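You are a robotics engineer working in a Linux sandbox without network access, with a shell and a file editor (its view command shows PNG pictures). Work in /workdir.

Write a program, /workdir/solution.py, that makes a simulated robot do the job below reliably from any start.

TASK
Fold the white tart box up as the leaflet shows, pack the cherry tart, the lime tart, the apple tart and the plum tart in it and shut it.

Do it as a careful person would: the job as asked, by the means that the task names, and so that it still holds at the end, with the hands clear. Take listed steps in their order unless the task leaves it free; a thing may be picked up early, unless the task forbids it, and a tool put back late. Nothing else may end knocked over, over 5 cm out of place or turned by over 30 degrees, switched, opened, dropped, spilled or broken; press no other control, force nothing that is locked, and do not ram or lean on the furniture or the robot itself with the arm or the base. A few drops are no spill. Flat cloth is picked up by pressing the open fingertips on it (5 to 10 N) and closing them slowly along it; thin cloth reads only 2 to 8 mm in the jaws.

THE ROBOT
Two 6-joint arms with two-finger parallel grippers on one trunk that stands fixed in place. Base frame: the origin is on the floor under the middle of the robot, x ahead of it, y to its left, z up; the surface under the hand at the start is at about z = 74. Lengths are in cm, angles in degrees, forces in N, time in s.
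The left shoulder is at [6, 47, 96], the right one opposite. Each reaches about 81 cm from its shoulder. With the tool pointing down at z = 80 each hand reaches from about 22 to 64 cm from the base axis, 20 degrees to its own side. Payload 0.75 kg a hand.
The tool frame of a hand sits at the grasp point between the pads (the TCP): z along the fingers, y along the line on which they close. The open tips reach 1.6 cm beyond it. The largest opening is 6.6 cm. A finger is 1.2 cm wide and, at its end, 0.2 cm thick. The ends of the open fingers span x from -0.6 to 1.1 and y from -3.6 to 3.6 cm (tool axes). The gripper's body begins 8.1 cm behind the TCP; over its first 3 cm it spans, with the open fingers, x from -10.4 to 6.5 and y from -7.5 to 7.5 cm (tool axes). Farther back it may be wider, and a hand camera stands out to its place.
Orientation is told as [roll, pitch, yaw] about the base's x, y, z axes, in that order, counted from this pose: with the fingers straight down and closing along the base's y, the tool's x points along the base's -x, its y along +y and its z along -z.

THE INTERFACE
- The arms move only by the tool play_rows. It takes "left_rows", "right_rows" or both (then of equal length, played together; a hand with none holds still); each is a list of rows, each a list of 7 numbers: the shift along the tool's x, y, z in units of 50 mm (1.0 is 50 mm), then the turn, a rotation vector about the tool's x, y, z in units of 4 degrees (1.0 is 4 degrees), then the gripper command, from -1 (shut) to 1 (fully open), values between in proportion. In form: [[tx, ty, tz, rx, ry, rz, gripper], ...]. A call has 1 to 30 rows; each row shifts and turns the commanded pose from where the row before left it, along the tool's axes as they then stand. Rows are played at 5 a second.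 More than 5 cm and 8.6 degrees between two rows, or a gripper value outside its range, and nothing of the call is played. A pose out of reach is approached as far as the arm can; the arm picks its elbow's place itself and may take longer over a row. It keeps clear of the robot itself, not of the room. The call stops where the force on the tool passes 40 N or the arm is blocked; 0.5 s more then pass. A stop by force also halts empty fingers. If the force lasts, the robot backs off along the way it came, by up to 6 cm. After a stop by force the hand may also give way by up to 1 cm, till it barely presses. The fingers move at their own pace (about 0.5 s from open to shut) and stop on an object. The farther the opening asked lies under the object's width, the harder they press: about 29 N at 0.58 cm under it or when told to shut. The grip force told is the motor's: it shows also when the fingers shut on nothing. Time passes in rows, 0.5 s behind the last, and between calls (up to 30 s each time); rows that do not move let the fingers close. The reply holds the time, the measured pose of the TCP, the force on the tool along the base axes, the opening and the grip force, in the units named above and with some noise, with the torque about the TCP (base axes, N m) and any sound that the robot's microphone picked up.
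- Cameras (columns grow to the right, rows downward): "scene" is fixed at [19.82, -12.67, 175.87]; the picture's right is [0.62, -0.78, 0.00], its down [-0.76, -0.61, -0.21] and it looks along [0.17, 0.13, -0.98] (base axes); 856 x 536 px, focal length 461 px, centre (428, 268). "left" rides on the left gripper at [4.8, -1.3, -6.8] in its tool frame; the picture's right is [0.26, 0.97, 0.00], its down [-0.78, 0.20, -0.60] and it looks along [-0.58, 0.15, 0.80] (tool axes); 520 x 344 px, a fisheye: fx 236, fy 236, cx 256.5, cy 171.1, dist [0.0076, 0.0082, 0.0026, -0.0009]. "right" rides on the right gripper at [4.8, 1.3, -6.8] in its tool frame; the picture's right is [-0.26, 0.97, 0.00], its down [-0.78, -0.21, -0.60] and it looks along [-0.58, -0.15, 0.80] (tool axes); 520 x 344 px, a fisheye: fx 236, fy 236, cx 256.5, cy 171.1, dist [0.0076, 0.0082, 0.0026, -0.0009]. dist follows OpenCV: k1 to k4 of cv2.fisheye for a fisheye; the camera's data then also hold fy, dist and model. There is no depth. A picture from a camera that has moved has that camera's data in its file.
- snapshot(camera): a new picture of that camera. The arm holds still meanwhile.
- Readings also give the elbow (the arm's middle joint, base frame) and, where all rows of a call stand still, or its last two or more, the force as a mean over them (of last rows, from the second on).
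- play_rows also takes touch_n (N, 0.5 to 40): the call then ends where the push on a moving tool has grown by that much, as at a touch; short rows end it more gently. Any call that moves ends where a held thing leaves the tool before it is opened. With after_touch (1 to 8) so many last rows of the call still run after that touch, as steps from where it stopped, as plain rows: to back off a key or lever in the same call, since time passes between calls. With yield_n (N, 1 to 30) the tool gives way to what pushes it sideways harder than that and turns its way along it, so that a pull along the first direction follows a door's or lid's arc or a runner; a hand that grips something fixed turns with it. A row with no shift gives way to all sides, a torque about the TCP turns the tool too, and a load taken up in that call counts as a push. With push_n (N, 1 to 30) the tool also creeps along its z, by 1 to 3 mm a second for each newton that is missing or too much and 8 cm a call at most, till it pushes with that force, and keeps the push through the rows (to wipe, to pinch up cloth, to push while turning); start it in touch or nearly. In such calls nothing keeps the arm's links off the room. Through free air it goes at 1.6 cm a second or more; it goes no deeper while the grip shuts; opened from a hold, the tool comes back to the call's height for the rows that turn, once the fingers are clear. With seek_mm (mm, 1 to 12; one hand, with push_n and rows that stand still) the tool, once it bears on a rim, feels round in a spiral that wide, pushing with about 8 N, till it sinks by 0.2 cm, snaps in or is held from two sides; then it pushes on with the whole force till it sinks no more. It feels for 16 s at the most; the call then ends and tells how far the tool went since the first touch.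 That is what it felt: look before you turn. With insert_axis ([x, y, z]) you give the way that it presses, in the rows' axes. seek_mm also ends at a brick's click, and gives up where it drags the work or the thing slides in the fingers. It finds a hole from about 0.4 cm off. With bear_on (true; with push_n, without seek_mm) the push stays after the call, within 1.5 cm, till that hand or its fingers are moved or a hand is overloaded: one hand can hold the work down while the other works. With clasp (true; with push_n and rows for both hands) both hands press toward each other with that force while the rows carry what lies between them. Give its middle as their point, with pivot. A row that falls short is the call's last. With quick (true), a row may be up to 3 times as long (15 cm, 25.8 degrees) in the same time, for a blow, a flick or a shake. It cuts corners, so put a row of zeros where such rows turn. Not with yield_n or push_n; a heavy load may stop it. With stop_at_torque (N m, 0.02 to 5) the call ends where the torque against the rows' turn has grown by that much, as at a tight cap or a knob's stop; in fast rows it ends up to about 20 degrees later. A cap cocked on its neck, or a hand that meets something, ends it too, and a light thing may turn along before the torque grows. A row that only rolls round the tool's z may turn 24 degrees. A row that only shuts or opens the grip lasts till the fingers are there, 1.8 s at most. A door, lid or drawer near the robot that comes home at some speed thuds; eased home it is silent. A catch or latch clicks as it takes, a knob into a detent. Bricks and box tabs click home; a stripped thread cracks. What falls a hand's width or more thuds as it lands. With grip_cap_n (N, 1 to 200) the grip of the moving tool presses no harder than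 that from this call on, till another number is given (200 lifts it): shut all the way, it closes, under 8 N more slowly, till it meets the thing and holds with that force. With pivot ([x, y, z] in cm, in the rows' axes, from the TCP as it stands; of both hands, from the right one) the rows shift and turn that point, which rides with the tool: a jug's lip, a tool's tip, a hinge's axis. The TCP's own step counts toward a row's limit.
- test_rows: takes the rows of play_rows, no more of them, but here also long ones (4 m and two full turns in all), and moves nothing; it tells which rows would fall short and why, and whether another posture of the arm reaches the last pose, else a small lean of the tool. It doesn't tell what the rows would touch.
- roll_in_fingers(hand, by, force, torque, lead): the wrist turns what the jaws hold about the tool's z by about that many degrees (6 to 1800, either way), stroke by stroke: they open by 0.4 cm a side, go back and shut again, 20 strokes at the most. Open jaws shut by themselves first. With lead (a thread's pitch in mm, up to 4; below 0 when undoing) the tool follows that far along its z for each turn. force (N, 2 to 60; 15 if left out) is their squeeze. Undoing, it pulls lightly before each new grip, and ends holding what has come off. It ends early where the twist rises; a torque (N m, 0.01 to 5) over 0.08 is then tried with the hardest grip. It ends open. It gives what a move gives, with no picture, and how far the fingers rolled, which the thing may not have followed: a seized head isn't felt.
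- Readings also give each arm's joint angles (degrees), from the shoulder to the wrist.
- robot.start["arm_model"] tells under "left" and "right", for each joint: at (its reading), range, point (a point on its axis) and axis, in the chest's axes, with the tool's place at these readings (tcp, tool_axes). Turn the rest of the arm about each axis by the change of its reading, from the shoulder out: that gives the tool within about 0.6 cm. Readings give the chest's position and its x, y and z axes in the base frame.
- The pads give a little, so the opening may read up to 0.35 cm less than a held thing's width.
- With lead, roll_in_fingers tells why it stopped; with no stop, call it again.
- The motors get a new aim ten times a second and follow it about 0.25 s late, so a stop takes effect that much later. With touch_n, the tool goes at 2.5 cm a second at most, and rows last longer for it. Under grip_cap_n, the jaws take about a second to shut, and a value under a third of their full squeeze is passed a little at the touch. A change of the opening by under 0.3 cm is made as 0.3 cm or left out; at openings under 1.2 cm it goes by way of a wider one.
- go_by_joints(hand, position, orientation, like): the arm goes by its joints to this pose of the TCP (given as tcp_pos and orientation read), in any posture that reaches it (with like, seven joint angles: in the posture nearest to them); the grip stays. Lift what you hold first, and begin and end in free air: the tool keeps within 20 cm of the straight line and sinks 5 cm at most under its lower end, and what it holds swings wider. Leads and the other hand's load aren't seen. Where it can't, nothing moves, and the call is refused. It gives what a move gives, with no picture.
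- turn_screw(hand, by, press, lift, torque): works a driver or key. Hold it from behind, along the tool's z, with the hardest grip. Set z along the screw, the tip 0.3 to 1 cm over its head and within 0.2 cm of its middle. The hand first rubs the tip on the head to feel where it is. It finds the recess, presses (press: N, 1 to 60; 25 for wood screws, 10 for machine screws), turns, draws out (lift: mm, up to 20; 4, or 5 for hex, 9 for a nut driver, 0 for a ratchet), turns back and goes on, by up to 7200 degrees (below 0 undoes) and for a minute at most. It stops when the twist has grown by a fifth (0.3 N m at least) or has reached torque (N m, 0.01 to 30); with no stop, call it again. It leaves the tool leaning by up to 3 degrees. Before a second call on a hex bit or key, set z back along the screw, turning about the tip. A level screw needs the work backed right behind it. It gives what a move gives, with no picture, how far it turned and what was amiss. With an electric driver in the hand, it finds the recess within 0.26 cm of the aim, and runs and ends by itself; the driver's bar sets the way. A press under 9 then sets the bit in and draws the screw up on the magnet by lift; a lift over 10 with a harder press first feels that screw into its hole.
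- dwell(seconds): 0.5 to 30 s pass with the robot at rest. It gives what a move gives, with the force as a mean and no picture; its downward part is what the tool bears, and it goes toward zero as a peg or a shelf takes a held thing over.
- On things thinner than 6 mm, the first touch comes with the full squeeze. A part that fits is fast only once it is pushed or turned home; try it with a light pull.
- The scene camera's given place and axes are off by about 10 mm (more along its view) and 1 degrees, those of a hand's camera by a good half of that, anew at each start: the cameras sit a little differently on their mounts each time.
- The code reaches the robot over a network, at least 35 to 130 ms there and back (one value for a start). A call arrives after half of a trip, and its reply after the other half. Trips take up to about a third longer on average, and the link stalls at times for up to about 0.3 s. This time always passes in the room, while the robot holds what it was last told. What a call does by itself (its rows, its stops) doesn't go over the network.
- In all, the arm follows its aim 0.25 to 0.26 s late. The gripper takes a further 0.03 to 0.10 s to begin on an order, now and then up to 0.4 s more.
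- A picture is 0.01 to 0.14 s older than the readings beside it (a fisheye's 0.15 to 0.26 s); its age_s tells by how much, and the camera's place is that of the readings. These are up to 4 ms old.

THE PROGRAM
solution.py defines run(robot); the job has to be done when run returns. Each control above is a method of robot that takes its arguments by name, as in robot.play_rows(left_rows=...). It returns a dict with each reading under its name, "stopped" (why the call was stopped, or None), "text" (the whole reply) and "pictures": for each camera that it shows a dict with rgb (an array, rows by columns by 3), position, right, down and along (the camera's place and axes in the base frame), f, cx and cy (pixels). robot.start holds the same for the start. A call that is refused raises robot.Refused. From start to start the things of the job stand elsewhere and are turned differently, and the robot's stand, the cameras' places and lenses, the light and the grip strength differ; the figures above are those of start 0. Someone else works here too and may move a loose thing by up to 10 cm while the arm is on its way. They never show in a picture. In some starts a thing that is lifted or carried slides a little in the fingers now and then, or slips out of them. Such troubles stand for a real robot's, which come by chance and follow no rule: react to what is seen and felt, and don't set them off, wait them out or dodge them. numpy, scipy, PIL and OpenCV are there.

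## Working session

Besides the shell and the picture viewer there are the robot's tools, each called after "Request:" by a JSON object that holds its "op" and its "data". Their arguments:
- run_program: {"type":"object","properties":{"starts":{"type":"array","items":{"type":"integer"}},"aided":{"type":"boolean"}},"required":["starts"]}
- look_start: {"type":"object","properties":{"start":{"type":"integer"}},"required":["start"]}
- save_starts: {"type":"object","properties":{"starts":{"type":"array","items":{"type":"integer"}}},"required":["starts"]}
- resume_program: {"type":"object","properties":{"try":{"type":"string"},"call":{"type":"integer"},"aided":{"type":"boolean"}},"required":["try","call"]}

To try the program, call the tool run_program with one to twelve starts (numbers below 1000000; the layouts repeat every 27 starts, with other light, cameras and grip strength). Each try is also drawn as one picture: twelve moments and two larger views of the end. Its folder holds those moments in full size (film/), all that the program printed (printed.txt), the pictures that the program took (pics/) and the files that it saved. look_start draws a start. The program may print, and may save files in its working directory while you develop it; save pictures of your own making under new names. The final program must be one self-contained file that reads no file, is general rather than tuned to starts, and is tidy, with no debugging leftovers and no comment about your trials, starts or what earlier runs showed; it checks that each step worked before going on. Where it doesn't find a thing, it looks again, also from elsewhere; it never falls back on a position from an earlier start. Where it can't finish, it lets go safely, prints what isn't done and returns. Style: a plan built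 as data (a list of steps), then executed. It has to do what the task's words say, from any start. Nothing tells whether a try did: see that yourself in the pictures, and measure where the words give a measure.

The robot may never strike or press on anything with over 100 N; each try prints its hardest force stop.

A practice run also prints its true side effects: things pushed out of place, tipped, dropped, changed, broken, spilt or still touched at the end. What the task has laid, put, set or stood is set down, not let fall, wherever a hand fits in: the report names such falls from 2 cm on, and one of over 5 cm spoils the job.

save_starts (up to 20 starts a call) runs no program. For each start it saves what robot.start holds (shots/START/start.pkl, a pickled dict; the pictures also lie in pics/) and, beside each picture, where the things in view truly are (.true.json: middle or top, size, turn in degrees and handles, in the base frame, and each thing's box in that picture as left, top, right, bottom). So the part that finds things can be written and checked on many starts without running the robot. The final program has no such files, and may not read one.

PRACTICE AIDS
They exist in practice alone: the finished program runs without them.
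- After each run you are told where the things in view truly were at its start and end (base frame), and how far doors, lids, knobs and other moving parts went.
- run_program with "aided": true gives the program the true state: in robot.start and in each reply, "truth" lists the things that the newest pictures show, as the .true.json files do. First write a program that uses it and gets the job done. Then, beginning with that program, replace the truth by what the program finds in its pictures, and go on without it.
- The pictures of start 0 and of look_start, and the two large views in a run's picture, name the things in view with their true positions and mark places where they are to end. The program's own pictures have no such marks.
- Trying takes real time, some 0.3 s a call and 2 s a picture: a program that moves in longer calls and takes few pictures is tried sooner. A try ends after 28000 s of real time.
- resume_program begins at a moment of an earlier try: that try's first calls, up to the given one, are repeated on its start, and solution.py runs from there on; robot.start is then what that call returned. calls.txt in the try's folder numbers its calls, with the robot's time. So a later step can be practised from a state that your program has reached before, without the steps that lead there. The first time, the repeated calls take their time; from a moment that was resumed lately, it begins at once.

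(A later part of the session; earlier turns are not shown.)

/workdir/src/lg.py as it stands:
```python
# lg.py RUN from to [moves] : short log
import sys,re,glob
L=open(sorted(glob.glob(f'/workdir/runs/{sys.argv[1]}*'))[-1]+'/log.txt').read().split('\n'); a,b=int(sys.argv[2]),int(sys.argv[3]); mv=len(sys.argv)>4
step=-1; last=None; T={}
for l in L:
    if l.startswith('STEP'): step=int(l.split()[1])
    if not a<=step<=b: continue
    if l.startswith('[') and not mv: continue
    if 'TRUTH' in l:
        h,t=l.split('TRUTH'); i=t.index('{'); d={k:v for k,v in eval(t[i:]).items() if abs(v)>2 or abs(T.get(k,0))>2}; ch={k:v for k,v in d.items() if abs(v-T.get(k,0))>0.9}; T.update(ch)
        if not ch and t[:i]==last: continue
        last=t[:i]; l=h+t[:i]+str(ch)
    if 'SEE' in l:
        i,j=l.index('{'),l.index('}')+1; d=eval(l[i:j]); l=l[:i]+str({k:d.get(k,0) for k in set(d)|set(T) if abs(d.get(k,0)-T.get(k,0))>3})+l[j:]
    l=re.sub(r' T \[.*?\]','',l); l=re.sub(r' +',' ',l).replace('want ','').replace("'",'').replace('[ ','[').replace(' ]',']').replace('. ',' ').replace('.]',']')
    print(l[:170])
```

```bash
cd /workdir/src && python3 lg.py 060_start0 19 19 1 | cut -c1-175 | head -90
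```

```text
STEP 19 after call 568 t=827 shut_lid []
[569] t=829 l [-2 16.82 14.85] off [-0.19 0.03 0.46] r [-0 -0.1 0.2] F [5 -3 -1] w 6.59 gf 0.0
[569] t=829 r [-10.58 -23.5 20.74] off [0.05 -0.07 0.11] r [-0.1 0.1 -0.1] F [4 4 -1] w 6.59 gf 0.0
 [570] left ([40.8, 4.2, 74.1], 1.0, 0) {front: 89.6, rim: 78.2, inner: 100.8, flap: 47.3, side+: 88.7, side-: 88.7, wing-: 90.9, front ear-: 89.6, back ear-: 92.7}
 [571] right ([40.8, 4.2, 74.1], 1.0, 0) {wing+: 85.7}
 SEE [40.96 3.66 0.73] {inner: 90.0, front ear+: 90.0, back ear+: 91.8, rim: 90.1} 0.79
[572] t=833 l [-0 7.4 9.45] off [-0.38 -0.22 0.6] r [-0.3 -0.4 -0.4] F [-6 4 1] w 3.0 gf 0.0
[572] t=833 r [0 -19 2.8] off [0.05 -0.13 -0.1] r [-0.1 0.1 0.1] F [-2 -2 2] w 3.0 gf 0.0
[573] t=839 l [-1.46 7.7 11] off [-0.56 -0.34 0.43] r [0.2 -0.2 -0.2] F [1 -0 -4] w 3.0 gf 0.0
[573] t=839 r [-1.83 -19.15 11] off [-0.04 -0.22 -0.03] r [-0.1 -0.1 -0.4] F [-0 1 -3] w 3.0 gf 0.1
 [574] left ([39.4, 3.9, 74.1], 0.0, 0) {}
 [575] right ([39.4, 3.9, 74.1], 0.0, 0) {front ear+: 89.6}
 SEE [39.69 3.34 -0.26] {inner: 90.0, back ear+: 91.4, rim: 90.1} 0.94
[576] t=842 l [1.95 8.11 8.92] off [-0.37 -0.12 0.38] r [-0.1 0.2 -0.2] F [1 0 2] w 0.0 gf 22.7
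[576] t=842 r [-7.65 -23.16 8.69] off [-0.13 -0.21 -0] r [-0.1 0.6 0] F [3 2 -3] w 3.0 gf 0.1
[577] t=844 l [1.5 6.8 5.2] off [-0.53 0.02 0.25] r [0.4 -0.6 -1] F [-2 -0 17] w 0.0 gf 22.5
[578] t=846 r [-7.65 -22.75 1.88] off [-0.03 -0.15 -0.01] r [0.1 0.2 -0.2] F [-2 -2 3] w 3.0 gf 0.0
[579] t=851 r [-7.65 -11.55 14.45] off [0.07 -0.24 0.02] r [0.6 0.1 -0.2] F [-3 -8 -2] w 0.23 gf 12.9
 [580] left ([39.5, 3.9, 74.4], 0.0, 2) {front: 90.5, rim: 80.3, inner: 98.8, lid: 11.0, wing-: 89.9, front ear+: 90.7}
[581] t=855 r [-7.65 -18.37 12.04] off [0.26 -0.16 0.09] r [-0 -0.1 -0.1] F [0 -0 -3] w 2.54 gf 0.2
 [582] left ([39.5, 3.9, 74.1], 0.0, 0) {front: 89.6, lid: -1.3, front ear+: 89.6}
[583] t=856 l [1.5 8 9] off [-0.4 -0.19 0.29] r [-0.1 0.3 0.2] F [5 -3 -4] w 0.0 gf 23.3
[584] t=860 l [-2 16.82 14.85] off [-0.31 -0.04 0.45] r [-0.2 -0.2 -0.3] F [5 -3 -3] w 6.59 gf 0.0
[584] t=860 r [-10.58 -23.5 20.74] off [0.07 -0.36 0.1] r [0.2 0 -0.4] F [4 4 -1] w 6.59 gf 0.0
 SEE [39.68 3.44 0.3] {inner: 90.0, back ear+: 91.5, rim: 90.1, back: 14.4} 0.77
[587] t=864 l [1.95 8.11 8.92] off [-0.26 -0.12 0.49] r [-0.2 0.1 -0.2] F [-4 1 1] w 0.0 gf 22.7
[587] t=864 r [-7.65 -20.82 11.89] off [0.02 -0.18 -0.03] r [-0.2 0.2 -0.2] F [1 1 2] w 3.16 gf 0.0
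[588] t=866 l [1.5 6.8 5.2] off [-0.34 0.03 0.24] r [0.3 -0.7 -0.9] F [-2 0 18] w 0.0 gf 22.5
[589] t=867 r [-7.65 -21.97 5.16] off [-0.18 -0.09 0.01] r [-0.3 0.2 0.2] F [1 1 3] w 3.16 gf 0.0
[590] t=873 r [-7.65 -11.55 14.45] off [0.03 -0.24 0.11] r [0.3 -0 -0] F [-5 -8 -2] w 0.23 gf 15.4
 [591] left ([39.6, 3.9, 74.5], 1.0, 2) {front: 90.5, rim: 82.0, inner: 97.7, back: 57.9, lid: 8.6}
[592] t=876 r [-7.65 -18.37 12.04] off [0.08 -0.29 0.07] r [0 -0.1 -0] F [-1 -0 -4] w 2.54 gf 0.1
 [593] left ([39.6, 3.9, 74.1], 1.0, 0) {front: 89.5, back ear+: 91.9}
[594] t=878 l [1.5 8 9] off [-0.34 -0.18 0.14] r [-0.1 -0 0.1] F [4 -2 -5] w 0.0 gf 22.7
[595] t=881 l [-2 16.82 14.85] off [-0.25 -0.1 0.5] r [-0.1 -0.4 -0.2] F [5 -2 -2] w 6.59 gf 0.1
[595] t=881 r [-10.58 -23.5 20.74] off [0.06 -0.28 -0] r [-0 -0 0] F [3 4 -0] w 6.59 gf 0.2
 SEE [39.73 3.34 0.5] {inner: 90.0, rim: 90.2, lid: 0, back: 16.5} 0.74
[598] t=886 l [1.95 8.11 8.92] off [-0.18 -0.13 0.56] r [-0.3 -0 -0] F [-2 0 0] w 0.0 gf 22.8
[598] t=886 r [-1.05 -30.72 5.69] off [-0.23 -0.35 -0.21] r [-0 0.2 0.1] F [1 1 3] w 0.0 gf 6.5
[599] t=887 l [1.5 6.8 5.2] off [-0.47 0.1 0.23] r [0.6 -0.6 -0.9] F [-2 -1 18] w 0.0 gf 22.7
[600] t=893 r [-1.5 -5.25 10.63] off [0.21 -0.38 0.12] r [-0.2 -0 -0.2] F [-4 -5 4] w 6.36 gf 0.2
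 [601] left ([39.6, 3.9, 74.1], 1.0, 0) {back: 90.6, lid: 23.9}
[602] t=895 r [-1.5 -2.96 8.31] off [0.3 -0.2 0.3] r [0.5 -0.3 -0.5] F [-3 -5 3] w 6.36 gf 0.6
 [603] left ([39.6, 3.9, 74.1], 1.0, 0) {lid: 55.7, wing+: 86.8}
[604] t=899 l [1.5 7.98 15.25] off [-0.31 -0.16 0.62] r [-0.1 -0.2 0.1] F [-3 4 -0] w 3.2 gf 0.2
[606] t=901 l [1.5 7.98 10.75] off [-0.24 -0.19 0.86] r [-0.3 -0.4 -0.1] F [0 -1 3] w 3.2 gf 0.0
 [607] right ([39.6, 3.9, 74.1], 1.0, 0) {lid: 62.1}
[608] t=903 l [1.5 6.01 9.16] off [-0.01 0.16 0.41] r [0.2 -0.1 0.1] F [1 2 4] w 2.54 gf 0.6
[609] t=904 l [1.5 6.2 8.41] off [-0.07 0.15 0.48] r [-0.1 -0.4 0.3] F [-1 2 3] w 2.57 gf 0.7
[610] t=905 l [1.5 6.2 8.41] off [-0.09 0.09 -0.02] r [0 -0.1 0.3] F [-5 7 4] w 2.57 gf 1.4
 [611] right ([39.7, 3.7, 74.1], 0.0, 0) {back: 86.5, lid: 73.5, flap: 94.8}
[612] t=907 l [1.5 6.69 5.86] off [-0.01 -0.46 1.22] r [-1.4 -0.7 -0.2] F [-1 4 13] w 2.81 gf 8.2
[612] t=907 r [-1.5 -2.5 7.24] off [0.18 -0.4 -0.15] r [-0.2 0.2 -0.4] F [-5 -7 0] w 6.4 gf 0.7
 [613] right ([39.7, 3.4, 74.1], 0.0, 0) {front: 90.5, lid: 78.1, flap: 91.9, back ear-: 89.3}
[614] t=908 r [-1.5 -2.31 6.51] off [0.2 -0.49 0.52] r [0.3 0.1 -0] F [-7 -13 8] w 6.28 gf 0.1
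[615] t=910 l [1.95 7.19 7.87] off [-0.28 -0.27 -0] r [-0.2 0.4 0.1] F [4 -2 -4] w 2.54 gf 0.0
 [616] left ([39.5, 4.2, 74.1], 2.0, 0) {front: 89.5, flap: 89.9}
[617] t=912 r [-1.5 -2.2 5.35] off [0.24 0.46 1.7] r [1.5 -0.8 -0] F [-7 -9 13] w 6.32 gf 0.1
 [618] left ([39.6, 4.3, 74.1], 2.0, 0) {back: 89.9, lid: 74.0, flap: 94.4}
[619] t=915 l [1.5 6 5.2] off [-0.22 -1.31 3.73] r [-2.8 -1.8 -0.7] F [-10 9 34] w 0.0 gf 21.3
 [620] right ([39.7, 4.4, 74.1], 2.0, 0) {rim: 88.1, inner: 92.4, back: 85.9, lid: 78.6, flap: 89.5}
[621] t=917 l [1.5 6 12] off [-0.55 -0.44 0.45] r [-0.1 -0.3 -0.4] F [-0 -0 -3] w 0.0 gf 20.9
[621] t=917 r [-1.5 -4 12] off [-0.14 -0.17 -0.25] r [-0.3 0.2 0.2] F [6 7 -0] w 6.36 gf 0.1
 [622] right ([39.4, 5.0, 74.1], 2.0, 0) {inner: 90.9}
[623] t=921 l [-2 16.82 14.85] off [-0.36 -0.15 0.46] r [0.1 -0 -0.1] F [4 -3 -2] w 6.55 gf 0.1
[623] t=921 r [-10.58 -23.5 20.74] off [0.09 -0.13 0.19] r [0.2 0.3 -0.1] F [3 4 -1] w 6.36 gf 0.1
 SEE [39.6 4.21 2.29] {front: 86.2, flap: 45.5, lid: 74.6, back: 89.6} 0.75
[626] t=925 l [1.5 6.8 8] off [-0.38 -0.1 0.56] r [-0.3 0.1 -0.1] F [-0 -0 2] w 0.0 gf 21.2
[626] t=925 r [-1.05 -21.58 15.37] off [0.15 -0.06 0.17] r [0 -0.2 0.1] F [-3 -2 1] w 2.96 gf 0.1
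[627] t=927 l [1.5 6.8 5.2] off [-0.39 0.26 0.24] r [0.7 -0.9 -0.7] F [-0 1 16] w 0.0 gf 22.7
[628] t=930 r [-1.5 -5.25 10.63] off [-0.18 -0.15 0.13] r [0.2 0.1 0.4] F [-5 -6 5] w 6.36 gf 0.1
 [629] left ([39.5, 4.5, 74.1], 2.0, 0) {back: 87.3, lid: 77.0, flap: 92.0}
[630] t=932 r [-1.5 -2.96 8.31] off [0.01 -0.29 -0.1] r [0.2 0.5 -0.3] F [-5 -6 1] w 6.4 gf 0.4
 [631] left ([39.5, 4.5, 74.1], 2.0, 0) {back: 86.1, lid: 78.3, flap: 90.5}
[632] t=936 l [1.5 7.98 15.25] off [-0.52 -0.89 1.11] r [-1.5 -0.5 0] F [-4 3 4] w 3.16 gf 0.1
 [633] left ([38.9, 12.6, 81.0], 1.0, 58) {rim: 73.0, inner: 105.8, flap: 103.0}
 !! [stopped in row 5 (left hand): the force on the tool passed its limit at 48 N (the readings are from after the stop); the commanded pose is now the measured one]
[634] t=938 l [1.5 7.98 10.75] off [-0.56 -1.64 5.75] r [-2.8 -1.8 0.3] F [-5 5 -2] w 3.2 gf 0.0
 RETRY stopped in row 5 (left hand): the force on the tool passed its limit at 48 N (the readings are from after the stop); the commanded pose is now the measured one
[635] t=940 l [1.21 5.86 22.3] off [0.08 -0.02 -0.74] r [0.7 0.5 -0.1] F [0 -1 -4] w 4.41 gf 0.6
[637] t=944 r [-1.15 -8.84 13] off [-0.03 -0 -0.37] r [-0 0.3 0.1] F [-0 1 -4] w 6.36 gf 0.1
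[639] t=948 l [-2 16.82 14.85] off [-0.01 -0.01 -0.1] r [0.1 0 -0.1] F [4 -3 -1] w 6.59 gf 0.0
[639] t=948 r [-10.58 -23.5 20.74] off [0.02 -0.06 0] r [0.1 -0.2 0.3] F [5 3 0] w 6.36 gf 0.0
 [640] left ([37.7, 20.0, 74.1], -50.0, 0) {rim: 74.1, inner: 104.8, lid: 38.1, flap: 61.6, back ear-: 85.0}
 SEE [39.35 4.52 0.56] {inner: 90.0, front: 86.2, flap: 87.0, rim: 90.2, lid: 92.0, back ear-: 91.7} 0.03
 SEE [25.27 9.71 39.03] {inner: 90.0, front: 86.3, flap: 45.3, rim: 90.2, lid: -2.0, back ear-: 91.7} 0.13
 RETRY the box is not to be seen as it should be
[643] t=953 l [-2 18.51 18.48] off [0.11 -0.05 0.01] r [0.2 -0 0] F [-1 0 -3] w 6.59 gf 0.0
[645] t=956 r [-11.02 -24.03 24.68] off [0.04 0.08 0.2] r [0.3 -0.3 0.3] F [0 1 -2] w 6.36 gf 0.0
[647] t=958 l [-2 16.82 14.85] off [0.01 -0.02 -0.11] r [0.1 -0.1 -0.2] F [0 0 3] w 6.59 gf 0.0
```

```bash
cd /workdir/src && for s in 7 15 16 24 21; do echo == $s; python3 lg.py 060_start$s 19 19 | cut -c1-150 | head -32; done
```

```text
== 7
STEP 19 after call 573 t=872 shut_lid []
 [575] left ([46.2, 2.9, 74.1], 0.0, 0) {front: 89.5, rim: 79.2, inner: 99.9, flap: 51.3, side+: 88.7, side-: 88.7, wing-: 87.4, front ear+: 89.6, fro
 SEE [46.28 2.93 -0.01] {inner: 90.0, back ear-: 92.8, rim: 90.5, back ear+: 93.7, wing+: 94.0} 0.84
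 [579] left ([40.0, 3.5, 74.1], 1.0, 0) {back ear-: 93.2}
 SEE [40.15 3.54 1.1] {inner: 90.0, rim: 90.5, back ear+: 93.7, wing+: 93.9} 0.95
 [585] left ([40.0, 3.5, 74.4], 1.0, 2) {front: 90.5, rim: 88.6, inner: 91.1, lid: 11.3, front ear+: 90.7, front ear-: 90.7}
 [587] left ([40.0, 3.4, 74.1], 1.0, 0) {rim: 90.3, inner: 90.1, lid: -1.3, front ear+: 89.7, front ear-: 89.7}
 [590] left ([40.0, 3.4, 74.1], 1.0, 0) {front: 89.4, rim: 88.9}
 SEE [40.27 3.47 0.49] {back ear+: 93.8, wing+: 94.1, back: 6.4, lid: 13.6} 0.53
 [592] scene ([40.0, 3.4, 74.1], 1.0, 0) {wing+: 93.8}
 SEE [40.32 3.49 0.67] {back ear+: 93.8, back: 9.9, lid: 6.0} 0.69
 [597] left ([40.1, 3.4, 74.3], 1.0, 1) {front: 90.6, rim: 91.0, back: 60.1, lid: 7.5, wing-: 89.0}
 [599] left ([40.1, 3.4, 74.1], 1.0, 0) {inner: 89.1, wing-: 87.4, back ear+: 92.4}
 [602] left ([40.1, 3.4, 74.1], 1.0, 0) {front: 89.4, rim: 89.9}
 SEE [40.34 3.3 0.89] {back: 16.6, lid: 1.7} 0.69
 [607] left ([40.1, 3.3, 74.1], 1.0, 0) {front: 90.5, rim: 91.3, back: 90.6, lid: 24.6}
 [609] left ([40.1, 3.3, 74.1], 1.0, 0) {lid: 57.2}
 [611] left ([40.1, 3.4, 74.1], 1.0, 0) {rim: 90.0}
 [613] right ([40.1, 3.3, 74.1], 1.0, 0) {front: 89.4, back: 88.2, lid: 67.9, flap: 56.3}
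 [617] right ([40.3, 3.3, 74.1], 1.0, 0) {back: 85.6, lid: 75.0, flap: 100.8, back ear+: 89.3, back ear-: 89.3}
 [619] right ([40.2, 2.9, 74.1], 1.0, 0) {back: 86.7, lid: 83.3, flap: 94.5}
 [622] left ([40.3, 2.8, 74.1], 1.0, 0) {flap: 92.0}
 [624] left ([40.3, 2.9, 74.1], 1.0, 0) {lid: 92.0, flap: 87.6}
 [626] right ([40.3, 2.9, 74.1], 1.0, 0) {lid: 94.7, flap: 85.0}
 [628] right ([40.3, 2.9, 74.1], 1.0, 0) {back: 87.7}
 [630] left ([40.3, 2.9, 74.1], 1.0, 0) {side+: 89.7, side-: 89.7}
 SEE [40.32 2.83 1.39] {side+: 93.7, back ear+: 93.8, lid: 90.8} 0.71
== 15
STEP 19 after call 566 t=838 shut_lid []
 [568] left ([45.8, -2.5, 74.1], -180.0, 0) {front: 89.5, rim: 79.1, inner: 99.9, flap: 49.9, side+: 88.7, side-: 88.7, wing+: 91.7, front ear+: 89.6,
 SEE [45.8 -2.9 179.79] {inner: 90.0, back ear-: 92.0, back ear+: 92.0, rim: 90.0, wing-: 91.3} 0.79
 [572] left ([39.9, -3.4, 74.1], 179.0, 0) {wing+: 88.2, back ear+: 92.5}
 SEE [39.98 -3.63 178.83] {inner: 90.0, back ear-: 91.9, wing+: 92.4, rim: 90.0, wing-: 88.3} 0.91
 [578] right ([39.9, -3.4, 74.4], -180.0, 2) {front: 90.5, rim: 85.4, inner: 94.2, lid: 10.8, front ear+: 90.7, front ear-: 90.7}
 [580] right ([39.9, -3.4, 74.1], -180.0, 0) {front: 89.6, lid: -1.0, wing+: 89.3, front ear+: 89.6, front ear-: 89.6}
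 [583] left ([39.9, -3.4, 74.1], -180.0, 0) {inner: 93.2}
 SEE [39.98 -3.8 179.33] {inner: 90.0, back ear-: 91.9, rim: 90.1, lid: 8.9, wing-: 89.1, back: 9.2} 0.57
 [589] right ([39.9, -3.3, 74.4], -180.0, 2) {front: 90.6, rim: 89.3, inner: 90.7, lid: 7.1}
 [591] right ([39.9, -3.3, 74.1], -180.0, 0) {front: 89.6}
 SEE [39.94 -3.62 179.66] {back ear-: 91.9, wing+: 92.9, lid: 2.6, wing-: 89.3, flap: 46.5, back: 16.5} 0.68
 [599] right ([39.9, -3.3, 74.1], -180.0, 0) {front: 90.5, back: 90.6, lid: 27.4, back ear-: 92.2}
 [601] right ([39.9, -3.3, 74.1], -180.0, 0) {lid: 59.0}
 [603] right ([39.9, -3.3, 74.1], -180.0, 0) {wing-: 92.4}
 [605] left ([39.9, -3.3, 74.1], -180.0, 0) {front: 89.4, lid: 65.5}
 [608] left ([40.0, -3.3, 74.1], -179.0, 0) {back: 88.6, lid: 71.8, flap: 101.5}
 [610] left ([40.0, -3.2, 74.1], -179.0, 0) {back: 86.7, lid: 83.8, flap: 92.1, back ear+: 89.4, back ear-: 89.4}
 [615] right ([40.0, -3.2, 74.1], -179.0, 0) {lid: 91.5, flap: 88.0}
 [617] left ([40.0, -3.2, 74.1], -179.0, 0) {rim: 88.3, back: 87.7, lid: 94.8, flap: 84.9}
 [621] left ([40.0, -3.2, 74.1], -179.0, 0) {side+: 89.7}
 SEE [40.03 -3.65 179.93] {side+: 93.7, wing+: 92.9, wing-: 89.3} 0.68
== 16
STEP 19 after call 527 t=812 shut_lid []
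 [529] left ([47.1, 3.4, 74.1], 0.0, 0) {front: 89.5, rim: 79.2, inner: 99.9, flap: 47.8, side-: 88.7, wing-: 90.6, front ear+: 89.6, front ear-: 89.6
 SEE [47.04 3.19 -0.05] {wing+: 94.8, rim: 89.9, back ear-: 92.6, inner: 90.0, back ear+: 92.4, side+: 89.2} 0.74
 [533] left ([39.8, 3.7, 74.1], 1.0, 0) {wing+: 93.7, back ear-: 93.6}
 SEE [39.73 3.57 1.56] {rim: 89.8, inner: 90.0, back ear+: 91.7, side+: 88.4} 0.85
 [539] left ([39.9, 3.6, 74.4], 1.0, 2) {front: 90.5, rim: 83.6, inner: 95.8, lid: 10.8, side+: 88.9, front ear+: 90.8}
 [541] left ([39.9, 3.6, 74.1], 1.0, 0) {}
 [544] left ([39.9, 3.6, 74.1], 1.0, 0) {front: 89.5, front ear+: 89.6}
 SEE [39.84 3.39 1.36] {back: 15.4, lid: 1.5, rim: 89.8, inner: 90.0, back ear+: 91.8} 0.66
 [549] left ([39.9, 3.6, 74.1], 1.0, 0) {front: 90.5, back: 90.6, lid: 25.2, front ear+: 90.6, back ear+: 92.1}
 [551] left ([39.9, 3.6, 74.1], 1.0, 0) {lid: 57.6}
 [555] right ([39.9, 3.6, 74.1], 1.0, 0) {front: 89.5, lid: 63.0}
 [560] right ([40.0, 3.5, 74.1], 0.0, 0) {back: 85.8, lid: 74.6, flap: 93.9, front ear+: 89.6, back ear-: 91.4}
 [562] right ([40.0, 3.1, 74.1], 0.0, 0) {back: 86.7, lid: 83.4, flap: 92.2, back ear+: 89.3, back ear-: 89.3}
 [567] left ([40.0, 3.1, 74.1], 0.0, 0) {lid: 91.4, flap: 88.1}
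 [569] right ([40.0, 3.1, 74.1], 0.0, 0) {back: 88.0, lid: 93.8, flap: 86.1, back ear+: 90.2, back ear-: 90.2}
 [571] right ([40.0, 3.2, 74.1], 1.0, 0) {flap: 85.0}
 SEE [39.89 2.91 1.87] {rim: 89.8, inner: 90.0, side+: 93.2} 0.65
== 24
STEP 19 after call 520 t=821 shut_lid []
 [522] left ([40.9, 2.3, 74.1], 2.0, 0) {front: 89.5, rim: 80.3, inner: 98.8, flap: 51.6, side+: 88.7, side-: 88.7, wing-: 89.9, front ear+: 89.6, fro
 SEE [40.97 3.1 2.06] {back ear-: 91.4, rim: 90.4, wing+: 88.2, inner: 90.0, back ear+: 91.8} 0.85
 [526] left ([39.4, 2.9, 74.1], 0.0, 0) {wing+: 87.4}
 SEE [39.68 3.65 0.07] {back ear-: 91.4, rim: 90.4, inner: 90.0, back ear+: 91.3} 0.95
 [532] left ([39.5, 2.8, 74.6], 0.0, 3) {front: 90.5, rim: 84.3, inner: 95.2, lid: 10.6, front ear+: 90.8, front ear-: 90.8, back ear-: 92.1}
 [534] left ([39.6, 2.8, 74.1], 0.0, 0) {front: 89.4, wing-: 88.2, front ear+: 89.6, front ear-: 89.6}
 [537] left ([39.6, 2.8, 74.1], 0.0, 0) {lid: -1.0}
 SEE [39.72 3.64 0.52] {flap: 48.1, lid: 6.2, rim: 90.5, back: 10.9, inner: 90.0, back ear+: 91.4} 0.68
 [543] left ([39.6, 2.8, 74.5], 0.0, 3) {front: 90.5, rim: 86.2, inner: 93.6, lid: 7.8, front ear+: 90.5, front ear-: 90.5}
 [545] left ([39.6, 2.8, 74.1], 0.0, 0) {front: 89.5, front ear+: 89.6, front ear-: 89.6}
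 [548] left ([39.6, 2.8, 74.1], 1.0, 0) {}
 SEE [39.73 3.54 0.92] {lid: 1.6, rim: 90.5, back: 16.4, inner: 90.0, back ear+: 91.5} 0.77
 [553] left ([39.6, 2.8, 74.1], 1.0, 0) {front: 90.5, back: 90.6, lid: 27.4, back ear+: 91.9}
 [555] left ([39.6, 2.8, 74.1], 1.0, 0) {lid: 57.6}
 [559] right ([39.6, 2.8, 74.1], 1.0, 0) {front: 89.4, lid: 64.9}
 [562] right ([39.7, 2.8, 74.1], 0.0, 0) {back: 88.7, lid: 70.3, flap: 103.9}
 [564] right ([39.7, 2.6, 74.1], 0.0, 0) {back: 86.6, lid: 82.8, flap: 94.9, back ear+: 89.4, back ear-: 89.4}
 [567] left ([39.7, 2.6, 74.1], 1.0, 0) {flap: 92.2}
 [569] left ([39.7, 2.7, 74.1], 1.0, 0) {lid: 90.1, flap: 89.1}
 [571] right ([39.7, 2.7, 74.1], 1.0, 0) {back: 87.8, lid: 94.3, flap: 85.4}
 SEE [39.76 3.45 1.05] {side+: 91.9, side-: 93.3, rim: 90.5, inner: 90.0} 0.83
== 21
STEP 19 after call 534 t=790 shut_lid []
 [536] left ([46.6, 3.2, 74.1], 1.0, 0) {front: 89.5, rim: 84.8, inner: 94.4, flap: 53.4, side+: 88.9, side-: 88.9, wing-: 87.7, front ear+: 89.6, fro
 SEE [46.44 3.26 0.38] {back ear-: 93.4, inner: 90.0, wing+: 94.6, back ear+: 92.3, rim: 90.4} 0.86
 [540] left ([39.9, 3.4, 74.1], 2.0, 0) {back ear-: 93.5}
 SEE [39.78 3.37 2.01] {inner: 90.0, wing+: 94.1, back ear+: 92.3, rim: 90.4} 0.94
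 [546] left ([40.0, 3.3, 74.4], 2.0, 2) {front: 90.5, rim: 88.8, inner: 91.1, lid: 8.6, wing-: 89.2, front ear+: 90.5, front ear-: 90.5}
 [548] left ([40.0, 3.3, 74.1], 2.0, 0) {front: 89.5, lid: -1.1, wing-: 87.7, front ear+: 89.6, front ear-: 89.6}
 SEE [39.92 3.37 1.2] {wing+: 93.3, back ear+: 92.4, lid: 9.2, back: 10.0} 0.57
 [556] left ([40.8, 3.8, 74.1], 2.0, 0) {front: 90.6, rim: 90.7, inner: 89.7, back: 38.6, back ear+: 92.6}
 [558] left ([40.8, 3.7, 74.1], 2.0, 0) {}
 [560] left ([40.8, 3.7, 74.1], 2.0, 0) {front: 89.4, rim: 89.5, lid: -50.6}
 [579] left ([40.8, 3.7, 74.1], 2.0, 0) {flap: 69.4}
 SEE [40.75 3.95 1.18] {wing+: 92.5, lid: -4.0, back: 9.5} 0.53
 [581] scene ([40.8, 3.7, 74.1], 2.0, 0) {wing+: 94.0}
 SEE [40.91 4.45 1.52] {flap: 65.8, lid: -12.9, back: 7.8} 0.76
 [584] left ([40.3, 4.0, 74.1], -1.0, 0) {back: 12.3, lid: -16.4}
 SEE [40.22 4.05 -0.97] {flap: 66.0, lid: -13.2} 0.93
 [590] left ([40.3, 4.1, 74.2], -1.0, 1) {front: 90.5, rim: 90.8, lid: -9.4, wing-: 89.6}
 [592] left ([40.3, 4.1, 74.1], -1.0, 0) {back: 17.9, lid: -23.7, wing-: 87.7}
 [595] left ([40.3, 4.1, 74.1], -1.0, 0) {front: 89.4, rim: 89.6}
 SEE [40.28 4.17 -1.21] {flap: 66.2, lid: -14.0, back: 10.3} 0.73
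 [601] left ([40.3, 4.1, 74.3], -1.0, 1) {front: 90.5, rim: 91.4, inner: 88.8, back: 78.8, lid: -14.0, wing-: 89.6}
 [603] left ([40.3, 4.1, 74.1], -1.0, 0) {front: 89.6, back: 19.5, lid: -25.9, wing-: 87.7}
 SEE [40.33 4.2 -1.44] {flap: 65.7, lid: -12.9, back: 9.3} 0.7
 [612] left ([40.2, 4.1, 74.2], -2.0, 1) {front: 90.5, rim: 92.5, inner: 87.8, back: 80.0, lid: -13.8, wing-: 89.2}
 [614] left ([40.3, 4.1, 74.1], -2.0, 0) {back: 20.6, lid: -27.3, wing-: 87.7}
 RETRY the lid would not stay shut
FAILED the lid would not stay shut
```

```bash
cd /workdir/src && python3 sk.py 060 '.*' 11 | cut -c1-175
```

```text
  _0 side- 1|0|44|-2.3      0> 18> 17 err   0.3  -0.6 mv   0.1  -0.1  -1.0 | off -0.47  0.06  0.02 Fz 21 w 6.59 | off -0.31  0.11 -0.18 Fz  4 w 4.84
  _0 inner 1|0|44|-2.3      0> 38> 13 err   0.3  -0.6 mv   0.2  -0.3   1.0 | off -0.29  0.30 -0.05 Fz 21 w 6.55 | off -0.13  0.15 -0.05 Fz 19 w 4.95
  _0 side+ -1|0|44|-2.3     0>  0>  0 err   0.1  -0.6 mv   0.0  -0.1   1.0 | off -0.23  0.42 -0.05 Fz 20 w 6.47 | off -0.31  0.28 -0.14 Fz 11 w 4.76
  _0 side+ -1|0|44|-1.8     0>  4>  4 err   0.2  -0.5 mv  -0.3  -0.1   2.0 | off -0.14  0.22 -0.06 Fz 18 w 6.55 | off -0.25  0.14 -0.10 Fz 13 w 4.88
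  _0 side+ -1|0|44|-2.8     4>  9>  9 err   0.2  -0.6 mv  -0.4  -0.4   3.0 | off -0.34  0.33  0.03 Fz 20 w 6.47 | off -0.14  0.30 -0.19 Fz 16 w 4.64
  _0 side+ -1|0|44|-1.3     9> 54> 22 err   0.2  -0.6 mv  -0.5  -0.3   3.0 | off -0.16  0.28 -0.04 Fz 17 w 6.59 | off -0.25  0.24 -0.07 Fz 11 w 4.80
  _0 flap -1|0|44|-2.3     0> 54> 21 err   0.2  -0.6 mv   0.0   0.0   0.0 | off -0.17 -0.26 -0.09 Fz 18 w 6.59 | off -0.10 -0.47 -0.22 Fz 18 w 4.56
  _0 wing+ 1|0|44|-2.3     -1>  8>  6 err   0.3  -0.6 mv   0.2   0.1  -1.0 | off -0.27 -0.50 -0.08 Fz 17 w 6.51 | off -0.30 -0.29 -0.33 Fz 15 w 4.41
  _0 wing+ 1|0|44|-1.8      6> 57> 25 err   0.2  -0.6 mv  -0.1   0.1  -2.0 | off -0.15 -0.22 -0.16 Fz 18 w 6.59 | off -0.32 -0.19 -0.25 Fz 15 w 4.45
  _0 wing- -1|0|40|-2.3    -1> 57> 24 err   0.3  -0.5 mv   0.1   0.1   1.0 | off -0.17 -0.62 -0.08 Fz 21 w 6.59 | off -0.15 -0.61 -0.14 Fz 19 w 4.95
  11 side- 1|0|32|-2.3      0> 38> 13 err   0.1  -0.5 mv   0.0  -0.1   0.0 | off -0.11  0.27 -0.00 Fz 20 w 6.59 | off  0.07  0.19  0.07 Fz 19 w 5.47
  11 inner 1|0|40|-2.3      1> 35> 14 err   0.2  -0.6 mv   0.2  -0.3   1.0 | off -0.12  0.42  0.02 Fz 20 w 6.59 | off -0.01  0.24 -0.05 Fz 17 w 5.04
  11 side+ -1|9|44|-2.3     0>  6>  6 err   0.1  -0.5 mv   0.0  -0.2   2.0 | off  0.01  0.62  0.04 Fz 20 w 6.52 | off  0.07  0.59 -0.09 Fz 12 w 4.90
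  11 side+ -1|0|44|-1.8     6> 48> 21 err   0.1  -0.5 mv  -0.4  -0.4   3.0 | off -0.05  0.49  0.04 Fz 21 w 6.59 | off  0.09  0.53  0.01 Fz 14 w 4.54
  15 side- -1|0|32|-2.3     0> 36> 12 err   0.1  -0.3 mv   0.0   0.0   0.0 | off -0.21  0.07  0.17 Fz 24 w 6.59 | off  0.02  0.09  0.07 Fz 20 w 5.25
  15 inner -1|0|40|-2.3     0> 36> 14 err   0.0  -0.2 mv   0.0   0.1   0.0 | off -0.26  0.22  0.10 Fz 23 w 6.53 | off -0.08  0.11  0.07 Fz 19 w 5.06
  15 side+ 1|0|44|-2.3      0> 12> 11 err   0.0  -0.2 mv  -0.1   0.2  -2.0 | off -0.18  0.38  0.20 Fz 22 w 6.46 | off -0.20  0.26  0.00 Fz 12 w 4.74
  15 flap -1|0|44|-2.3     0> 60> 26 err   0.1  -0.1 mv   0.0   0.0   0.0 | off -0.21 -0.12 -0.05 Fz 21 w 6.56 | off -0.04 -0.03  0.06 Fz 22 w 4.90
  15 wing+ -1|0|44|-2.3     0>  2>  1 err   0.2  -0.2 mv   0.2  -0.1   0.0 | off -0.31 -0.38  0.08 Fz 22 w 6.46 | off -0.17 -0.26 -0.09 Fz 20 w 4.61
  15 wing+ -1|0|44|-1.8     1> 58> 29 err   0.2  -0.1 mv   0.0  -0.1   1.0 | off -0.30 -0.51  0.05 Fz 22 w 6.56 | off  0.16 -0.51 -0.01 Fz 15 w 4.67
  15 wing- 1|0|44|-2.3      0>  0>  0 err   0.1  -0.3 mv  -0.1   0.0   0.0 | off -0.32 -0.32  0.01 Fz 20 w 6.59 | off  0.06 -0.25 -0.18 Fz 16 w 4.45
  15 wing- 1|0|44|-1.8      0>  4>  2 err   0.1  -0.2 mv   0.0   0.0   0.0 | off -0.34 -0.25  0.01 Fz 20 w 6.59 | off -0.06 -0.17 -0.08 Fz 17 w 4.74
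  15 wing- 1|0|44|-2.8      2> 61> 28 err   0.2  -0.1 mv  -0.1   0.0   0.0 | off -0.27 -0.18  0.04 Fz 19 w 6.56 | off -0.20 -0.11 -0.09 Fz 19 w 4.64
  16 side- 1|0|32|-2.3      0> 35> 12 err  -0.0  -0.0 mv   0.1   0.0   0.0 | off -0.09  0.15  0.04 Fz 20 w 6.60 | off  0.04  0.06  0.04 Fz 20 w 5.24
  16 inner 1|0|44|-2.3      1> 42> 18 err  -0.1  -0.2 mv   0.0   0.0   1.0 | off -0.20  0.19  0.05 Fz 22 w 6.59 | off -0.15  0.14  0.09 Fz 22 w 5.29
  16 side+ -1|9|44|-2.3     0> 15> 15 err  -0.2  -0.1 mv   0.2  -0.2   2.0 | off -0.04  0.32  0.05 Fz 20 w 6.52 | off  0.05  0.28 -0.04 Fz 13 w 5.07
  16 flap 1|0|44|-2.3      0> 56> 22 err  -0.2  -0.4 mv   0.0  -0.1   0.0 | off -0.24 -0.23 -0.02 Fz 23 w 6.57 | off -0.16 -0.21 -0.12 Fz 20 w 4.65
  16 wing+ 1|0|44|-2.3     -1> 11>  9 err  -0.1  -0.3 mv   0.2   0.0  -1.0 | off -0.16 -0.10 -0.01 Fz 18 w 6.52 | off -0.58  0.10 -0.22 Fz 18 w 4.48
  16 wing+ 1|0|44|-1.8      9> 72> 36 err  -0.1  -0.3 mv   0.1   0.0   0.0 | off -0.26 -0.19 -0.03 Fz 20 w 6.59 | off -0.09 -0.10 -0.07 Fz 15 w 4.49
  16 wing- -1|0|44|-2.3    -1> 61> 27 err  -0.0  -0.2 mv   0.0   0.0   0.0 | off -0.19 -0.24  0.01 Fz 22 w 6.54 | off -0.05 -0.35 -0.10 Fz 19 w 4.90
  21 side- 1|0|32|-2.3      0> 37> 12 err  -0.1  -0.1 mv   0.0   0.0  -1.0 | off -0.28  0.25  0.10 Fz 22 w 6.58 | off -0.00  0.29  0.02 Fz 21 w 5.35
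  21 inner 1|0|44|-2.3      0> 41> 18 err  -0.1  -0.1 mv   0.0  -0.2   0.0 | off -0.20  0.19  0.04 Fz 24 w 6.57 | off -0.07  0.25  0.06 Fz 20 w 5.05
  21 side+ -1|0|44|-2.3     0> 18> 18 err  -0.2   0.0 mv  -0.1  -0.3   3.0 | off  0.09  0.33  0.05 Fz 18 w 6.53 | off -0.15  0.30 -0.07 Fz  3 w 4.79
  21 flap 1|0|44|-2.3      1> 64> 28 err  -0.1  -0.1 mv   0.0   0.0   0.0 | off -0.40 -0.01  0.12 Fz 25 w 6.58 | off -0.32  0.14  0.21 Fz 25 w 5.03
  21 wing+ 1|0|44|-2.3      0>  3>  2 err  -0.1   0.1 mv   0.1   0.2  -1.0 | off -0.14 -0.04  0.37 Fz 26 w 6.43 | off  0.14  0.01 -0.05 Fz 19 w 4.56
  21 wing+ 1|0|44|-1.8      2> 69> 31 err  -0.1   0.0 mv   0.0   0.0   0.0 | off -0.39  0.30  0.16 Fz 22 w 6.60 | off -0.19  0.37  0.21 Fz 22 w 5.12
  21 wing- -1|0|44|-2.3     0>  0>  0 err  -0.1  -0.0 mv   0.0   0.0   0.0 | off -0.35  0.42  0.16 Fz 26 w 6.55 | off  0.06  0.46 -0.05 Fz 18 w 4.46
  21 wing- -1|0|44|-1.8     0> 15> 15 err  -0.1  -0.0 mv   0.0   0.0   0.0 | off -0.05  0.06  0.14 Fz 26 w 6.57 | off  0.27  0.14 -0.00 Fz 19 w 4.51
  24 side- 1|0|44|-2.3      0> 47> 19 err   0.3   0.7 mv   0.1   0.0  -1.0 | off -0.12  0.15 -0.06 Fz 20 w 6.60 | off -0.28  0.06 -0.18 Fz 17 w 5.04
  24 inner 1|0|44|-2.3      0> 45> 20 err   0.3   0.6 mv   0.1  -0.3   0.0 | off -0.17  0.12 -0.08 Fz 24 w 6.56 | off -0.03  0.20 -0.09 Fz 20 w 5.09
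  24 side+ -1|0|44|-2.3     0>  8>  8 err   0.3   0.6 mv   0.1  -0.3   2.0 | off  0.12  0.21 -0.12 Fz 20 w 6.55 | off  0.03  0.17 -0.20 Fz 11 w 4.79
  24 side+ -1|0|44|-1.8     8> 24> 23 err   0.3   0.7 mv  -0.1  -0.4   4.0 | off  0.06  0.10 -0.10 Fz 19 w 6.60 | off  0.17  0.19 -0.11 Fz  0 w 4.79
  24 flap 1|0|44|-2.3      1> 56> 25 err   0.2   0.6 mv   0.0   0.0   0.0 | off -0.38 -0.18  0.10 Fz 21 w 6.56 | off -0.29 -0.39  0.03 Fz 18 w 4.63
  24 wing+ 1|0|44|-2.3     -1>  7>  5 err   0.3   0.8 mv   0.1   0.1  -1.0 | off -0.07 -0.08  0.13 Fz 18 w 6.58 | off -0.20 -0.09 -0.10 Fz 15 w 4.44
  24 wing+ 1|0|44|-1.8      5> 52> 22 err   0.2   0.7 mv  -0.2   0.1  -2.0 | off -0.41 -0.44  0.13 Fz 21 w 6.55 | off -0.00 -0.42 -0.05 Fz 15 w 4.44
  24 wing- -1|0|40|-2.3     0> 51> 22 err   0.2   0.6 mv  -0.1   0.0   0.0 | off -0.45 -0.12  0.05 Fz 18 w 6.58 | off -0.31 -0.01 -0.02 Fz 17 w 4.79
  _5 side- 1|0|32|-2.3      0>  0>  0 err  -0.1   0.4 mv   0.0  -0.1   0.0 | off -0.48  0.10 -0.11 Fz 18 w 6.60 | off -0.07  0.08 -0.26 Fz 16 w 4.85
  _5 side- 1|0|32|-1.8      0> 35> 11 err  -0.0   0.4 mv   0.0   0.0   0.0 | off -0.33  0.17 -0.13 Fz 18 w 6.56 | off -0.10  0.17 -0.17 Fz 18 w 5.25
  _5 inner 1|0|44|-2.3      0> 40> 15 err   0.0   0.3 mv   0.0   0.0   0.0 | off -0.09  0.49 -0.15 Fz 19 w 6.58 | off -0.08  0.33 -0.16 Fz 17 w 5.02
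  _5 side+ -1|0|44|-2.3     0>  0>  0 err  -0.1   0.3 mv   0.0  -0.1   1.0 | off -0.14  0.16 -0.10 Fz 18 w 6.54 | off -0.36  0.16 -0.24 Fz 10 w 4.81
  _5 side+ -1|0|44|-1.8     0>  2>  2 err  -0.1   0.3 mv   0.1  -0.1   2.0 | off  0.04  0.28 -0.13 Fz 18 w 6.60 | off -0.18  0.22 -0.19 Fz 11 w 5.02
  _5 side+ -1|0|44|-2.8     2>  8>  7 err  -0.1   0.4 mv  -0.2  -0.2   2.0 | off -0.27  0.40 -0.07 Fz 21 w 6.44 | off -0.10  0.34 -0.27 Fz 13 w 4.67
  _5 side+ -1|0|44|-1.3     7> 13>105 err  -0.1   0.4 mv  -0.4  -0.3   2.0 | off -0.12  0.43 -0.12 Fz 19 w 6.60 | off -0.00  0.30 -0.35 Fz 16 w 4.57
  _7 side- 1|0|32|-2.3      0> 37> 12 err   0.2  -0.0 mv   0.0  -0.1   0.0 | off -0.13  0.34  0.06 Fz 23 w 6.54 | off  0.04  0.31  0.02 Fz 20 w 5.33
  _7 inner 1|0|40|-2.3      0> 34> 12 err   0.2   0.0 mv   0.1  -0.1   0.0 | off -0.23  0.12  0.02 Fz 21 w 6.57 | off -0.14  0.17  0.05 Fz 20 w 5.12
  _7 side+ -1|0|44|-2.3     0>  0>  0 err   0.2   0.0 mv  -0.3  -0.1   2.0 | off -0.04  0.12  0.08 Fz 19 w 6.51 | off -0.26  0.22  0.01 Fz 11 w 4.99
  _7 side+ -1|0|44|-1.8     0>  6>  6 err   0.2   0.1 mv  -0.3  -0.2   2.0 | off -0.32  0.16  0.04 Fz 19 w 6.60 | off -0.24  0.19 -0.07 Fz 11 w 4.74
  _7 side+ -1|0|44|-2.8     6> 51> 21 err   0.2   0.1 mv  -0.1  -0.3   3.0 | off  0.02  0.18  0.12 Fz 19 w 6.48 | off  0.06  0.31 -0.00 Fz 18 w 4.93
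  _7 flap 1|0|44|-2.3      0> 56> 26 err   0.1  -0.1 mv   0.0   0.0   0.0 | off -0.52 -0.15  0.10 Fz 25 w 6.60 | off -0.39 -0.35  0.03 Fz 22 w 4.62
  _7 wing+ 1|0|44|-2.3      0>  1>  0 err   0.2  -0.1 mv   0.0   0.0  -2.0 | off -0.27 -0.15  0.34 Fz 25 w 6.39 | off  0.00 -0.16 -0.06 Fz 17 w 4.68
  _7 wing+ 1|0|44|-1.8      0>  2>  1 err   0.2  -0.1 mv   0.1   0.0   0.0 | off -0.39 -0.38  0.10 Fz 22 w 6.60 | off -0.56 -0.27 -0.16 Fz 24 w 4.43
  _7 wing+ 1|0|44|-2.8      1> 12> 11 err   0.2  -0.1 mv   0.1   0.1  -2.0 | off -0.26 -0.40  0.16 Fz 24 w 6.39 | off -0.10 -0.24 -0.12 Fz 16 w 4.37
  _7 wing- -1|0|44|-2.3     0> 58> 26 err   0.2  -0.0 mv   0.0   0.0   0.0 | off -0.08 -0.16  0.07 Fz 25 w 6.57 | off -0.07 -0.07  0.01 Fz 20 w 4.71
```

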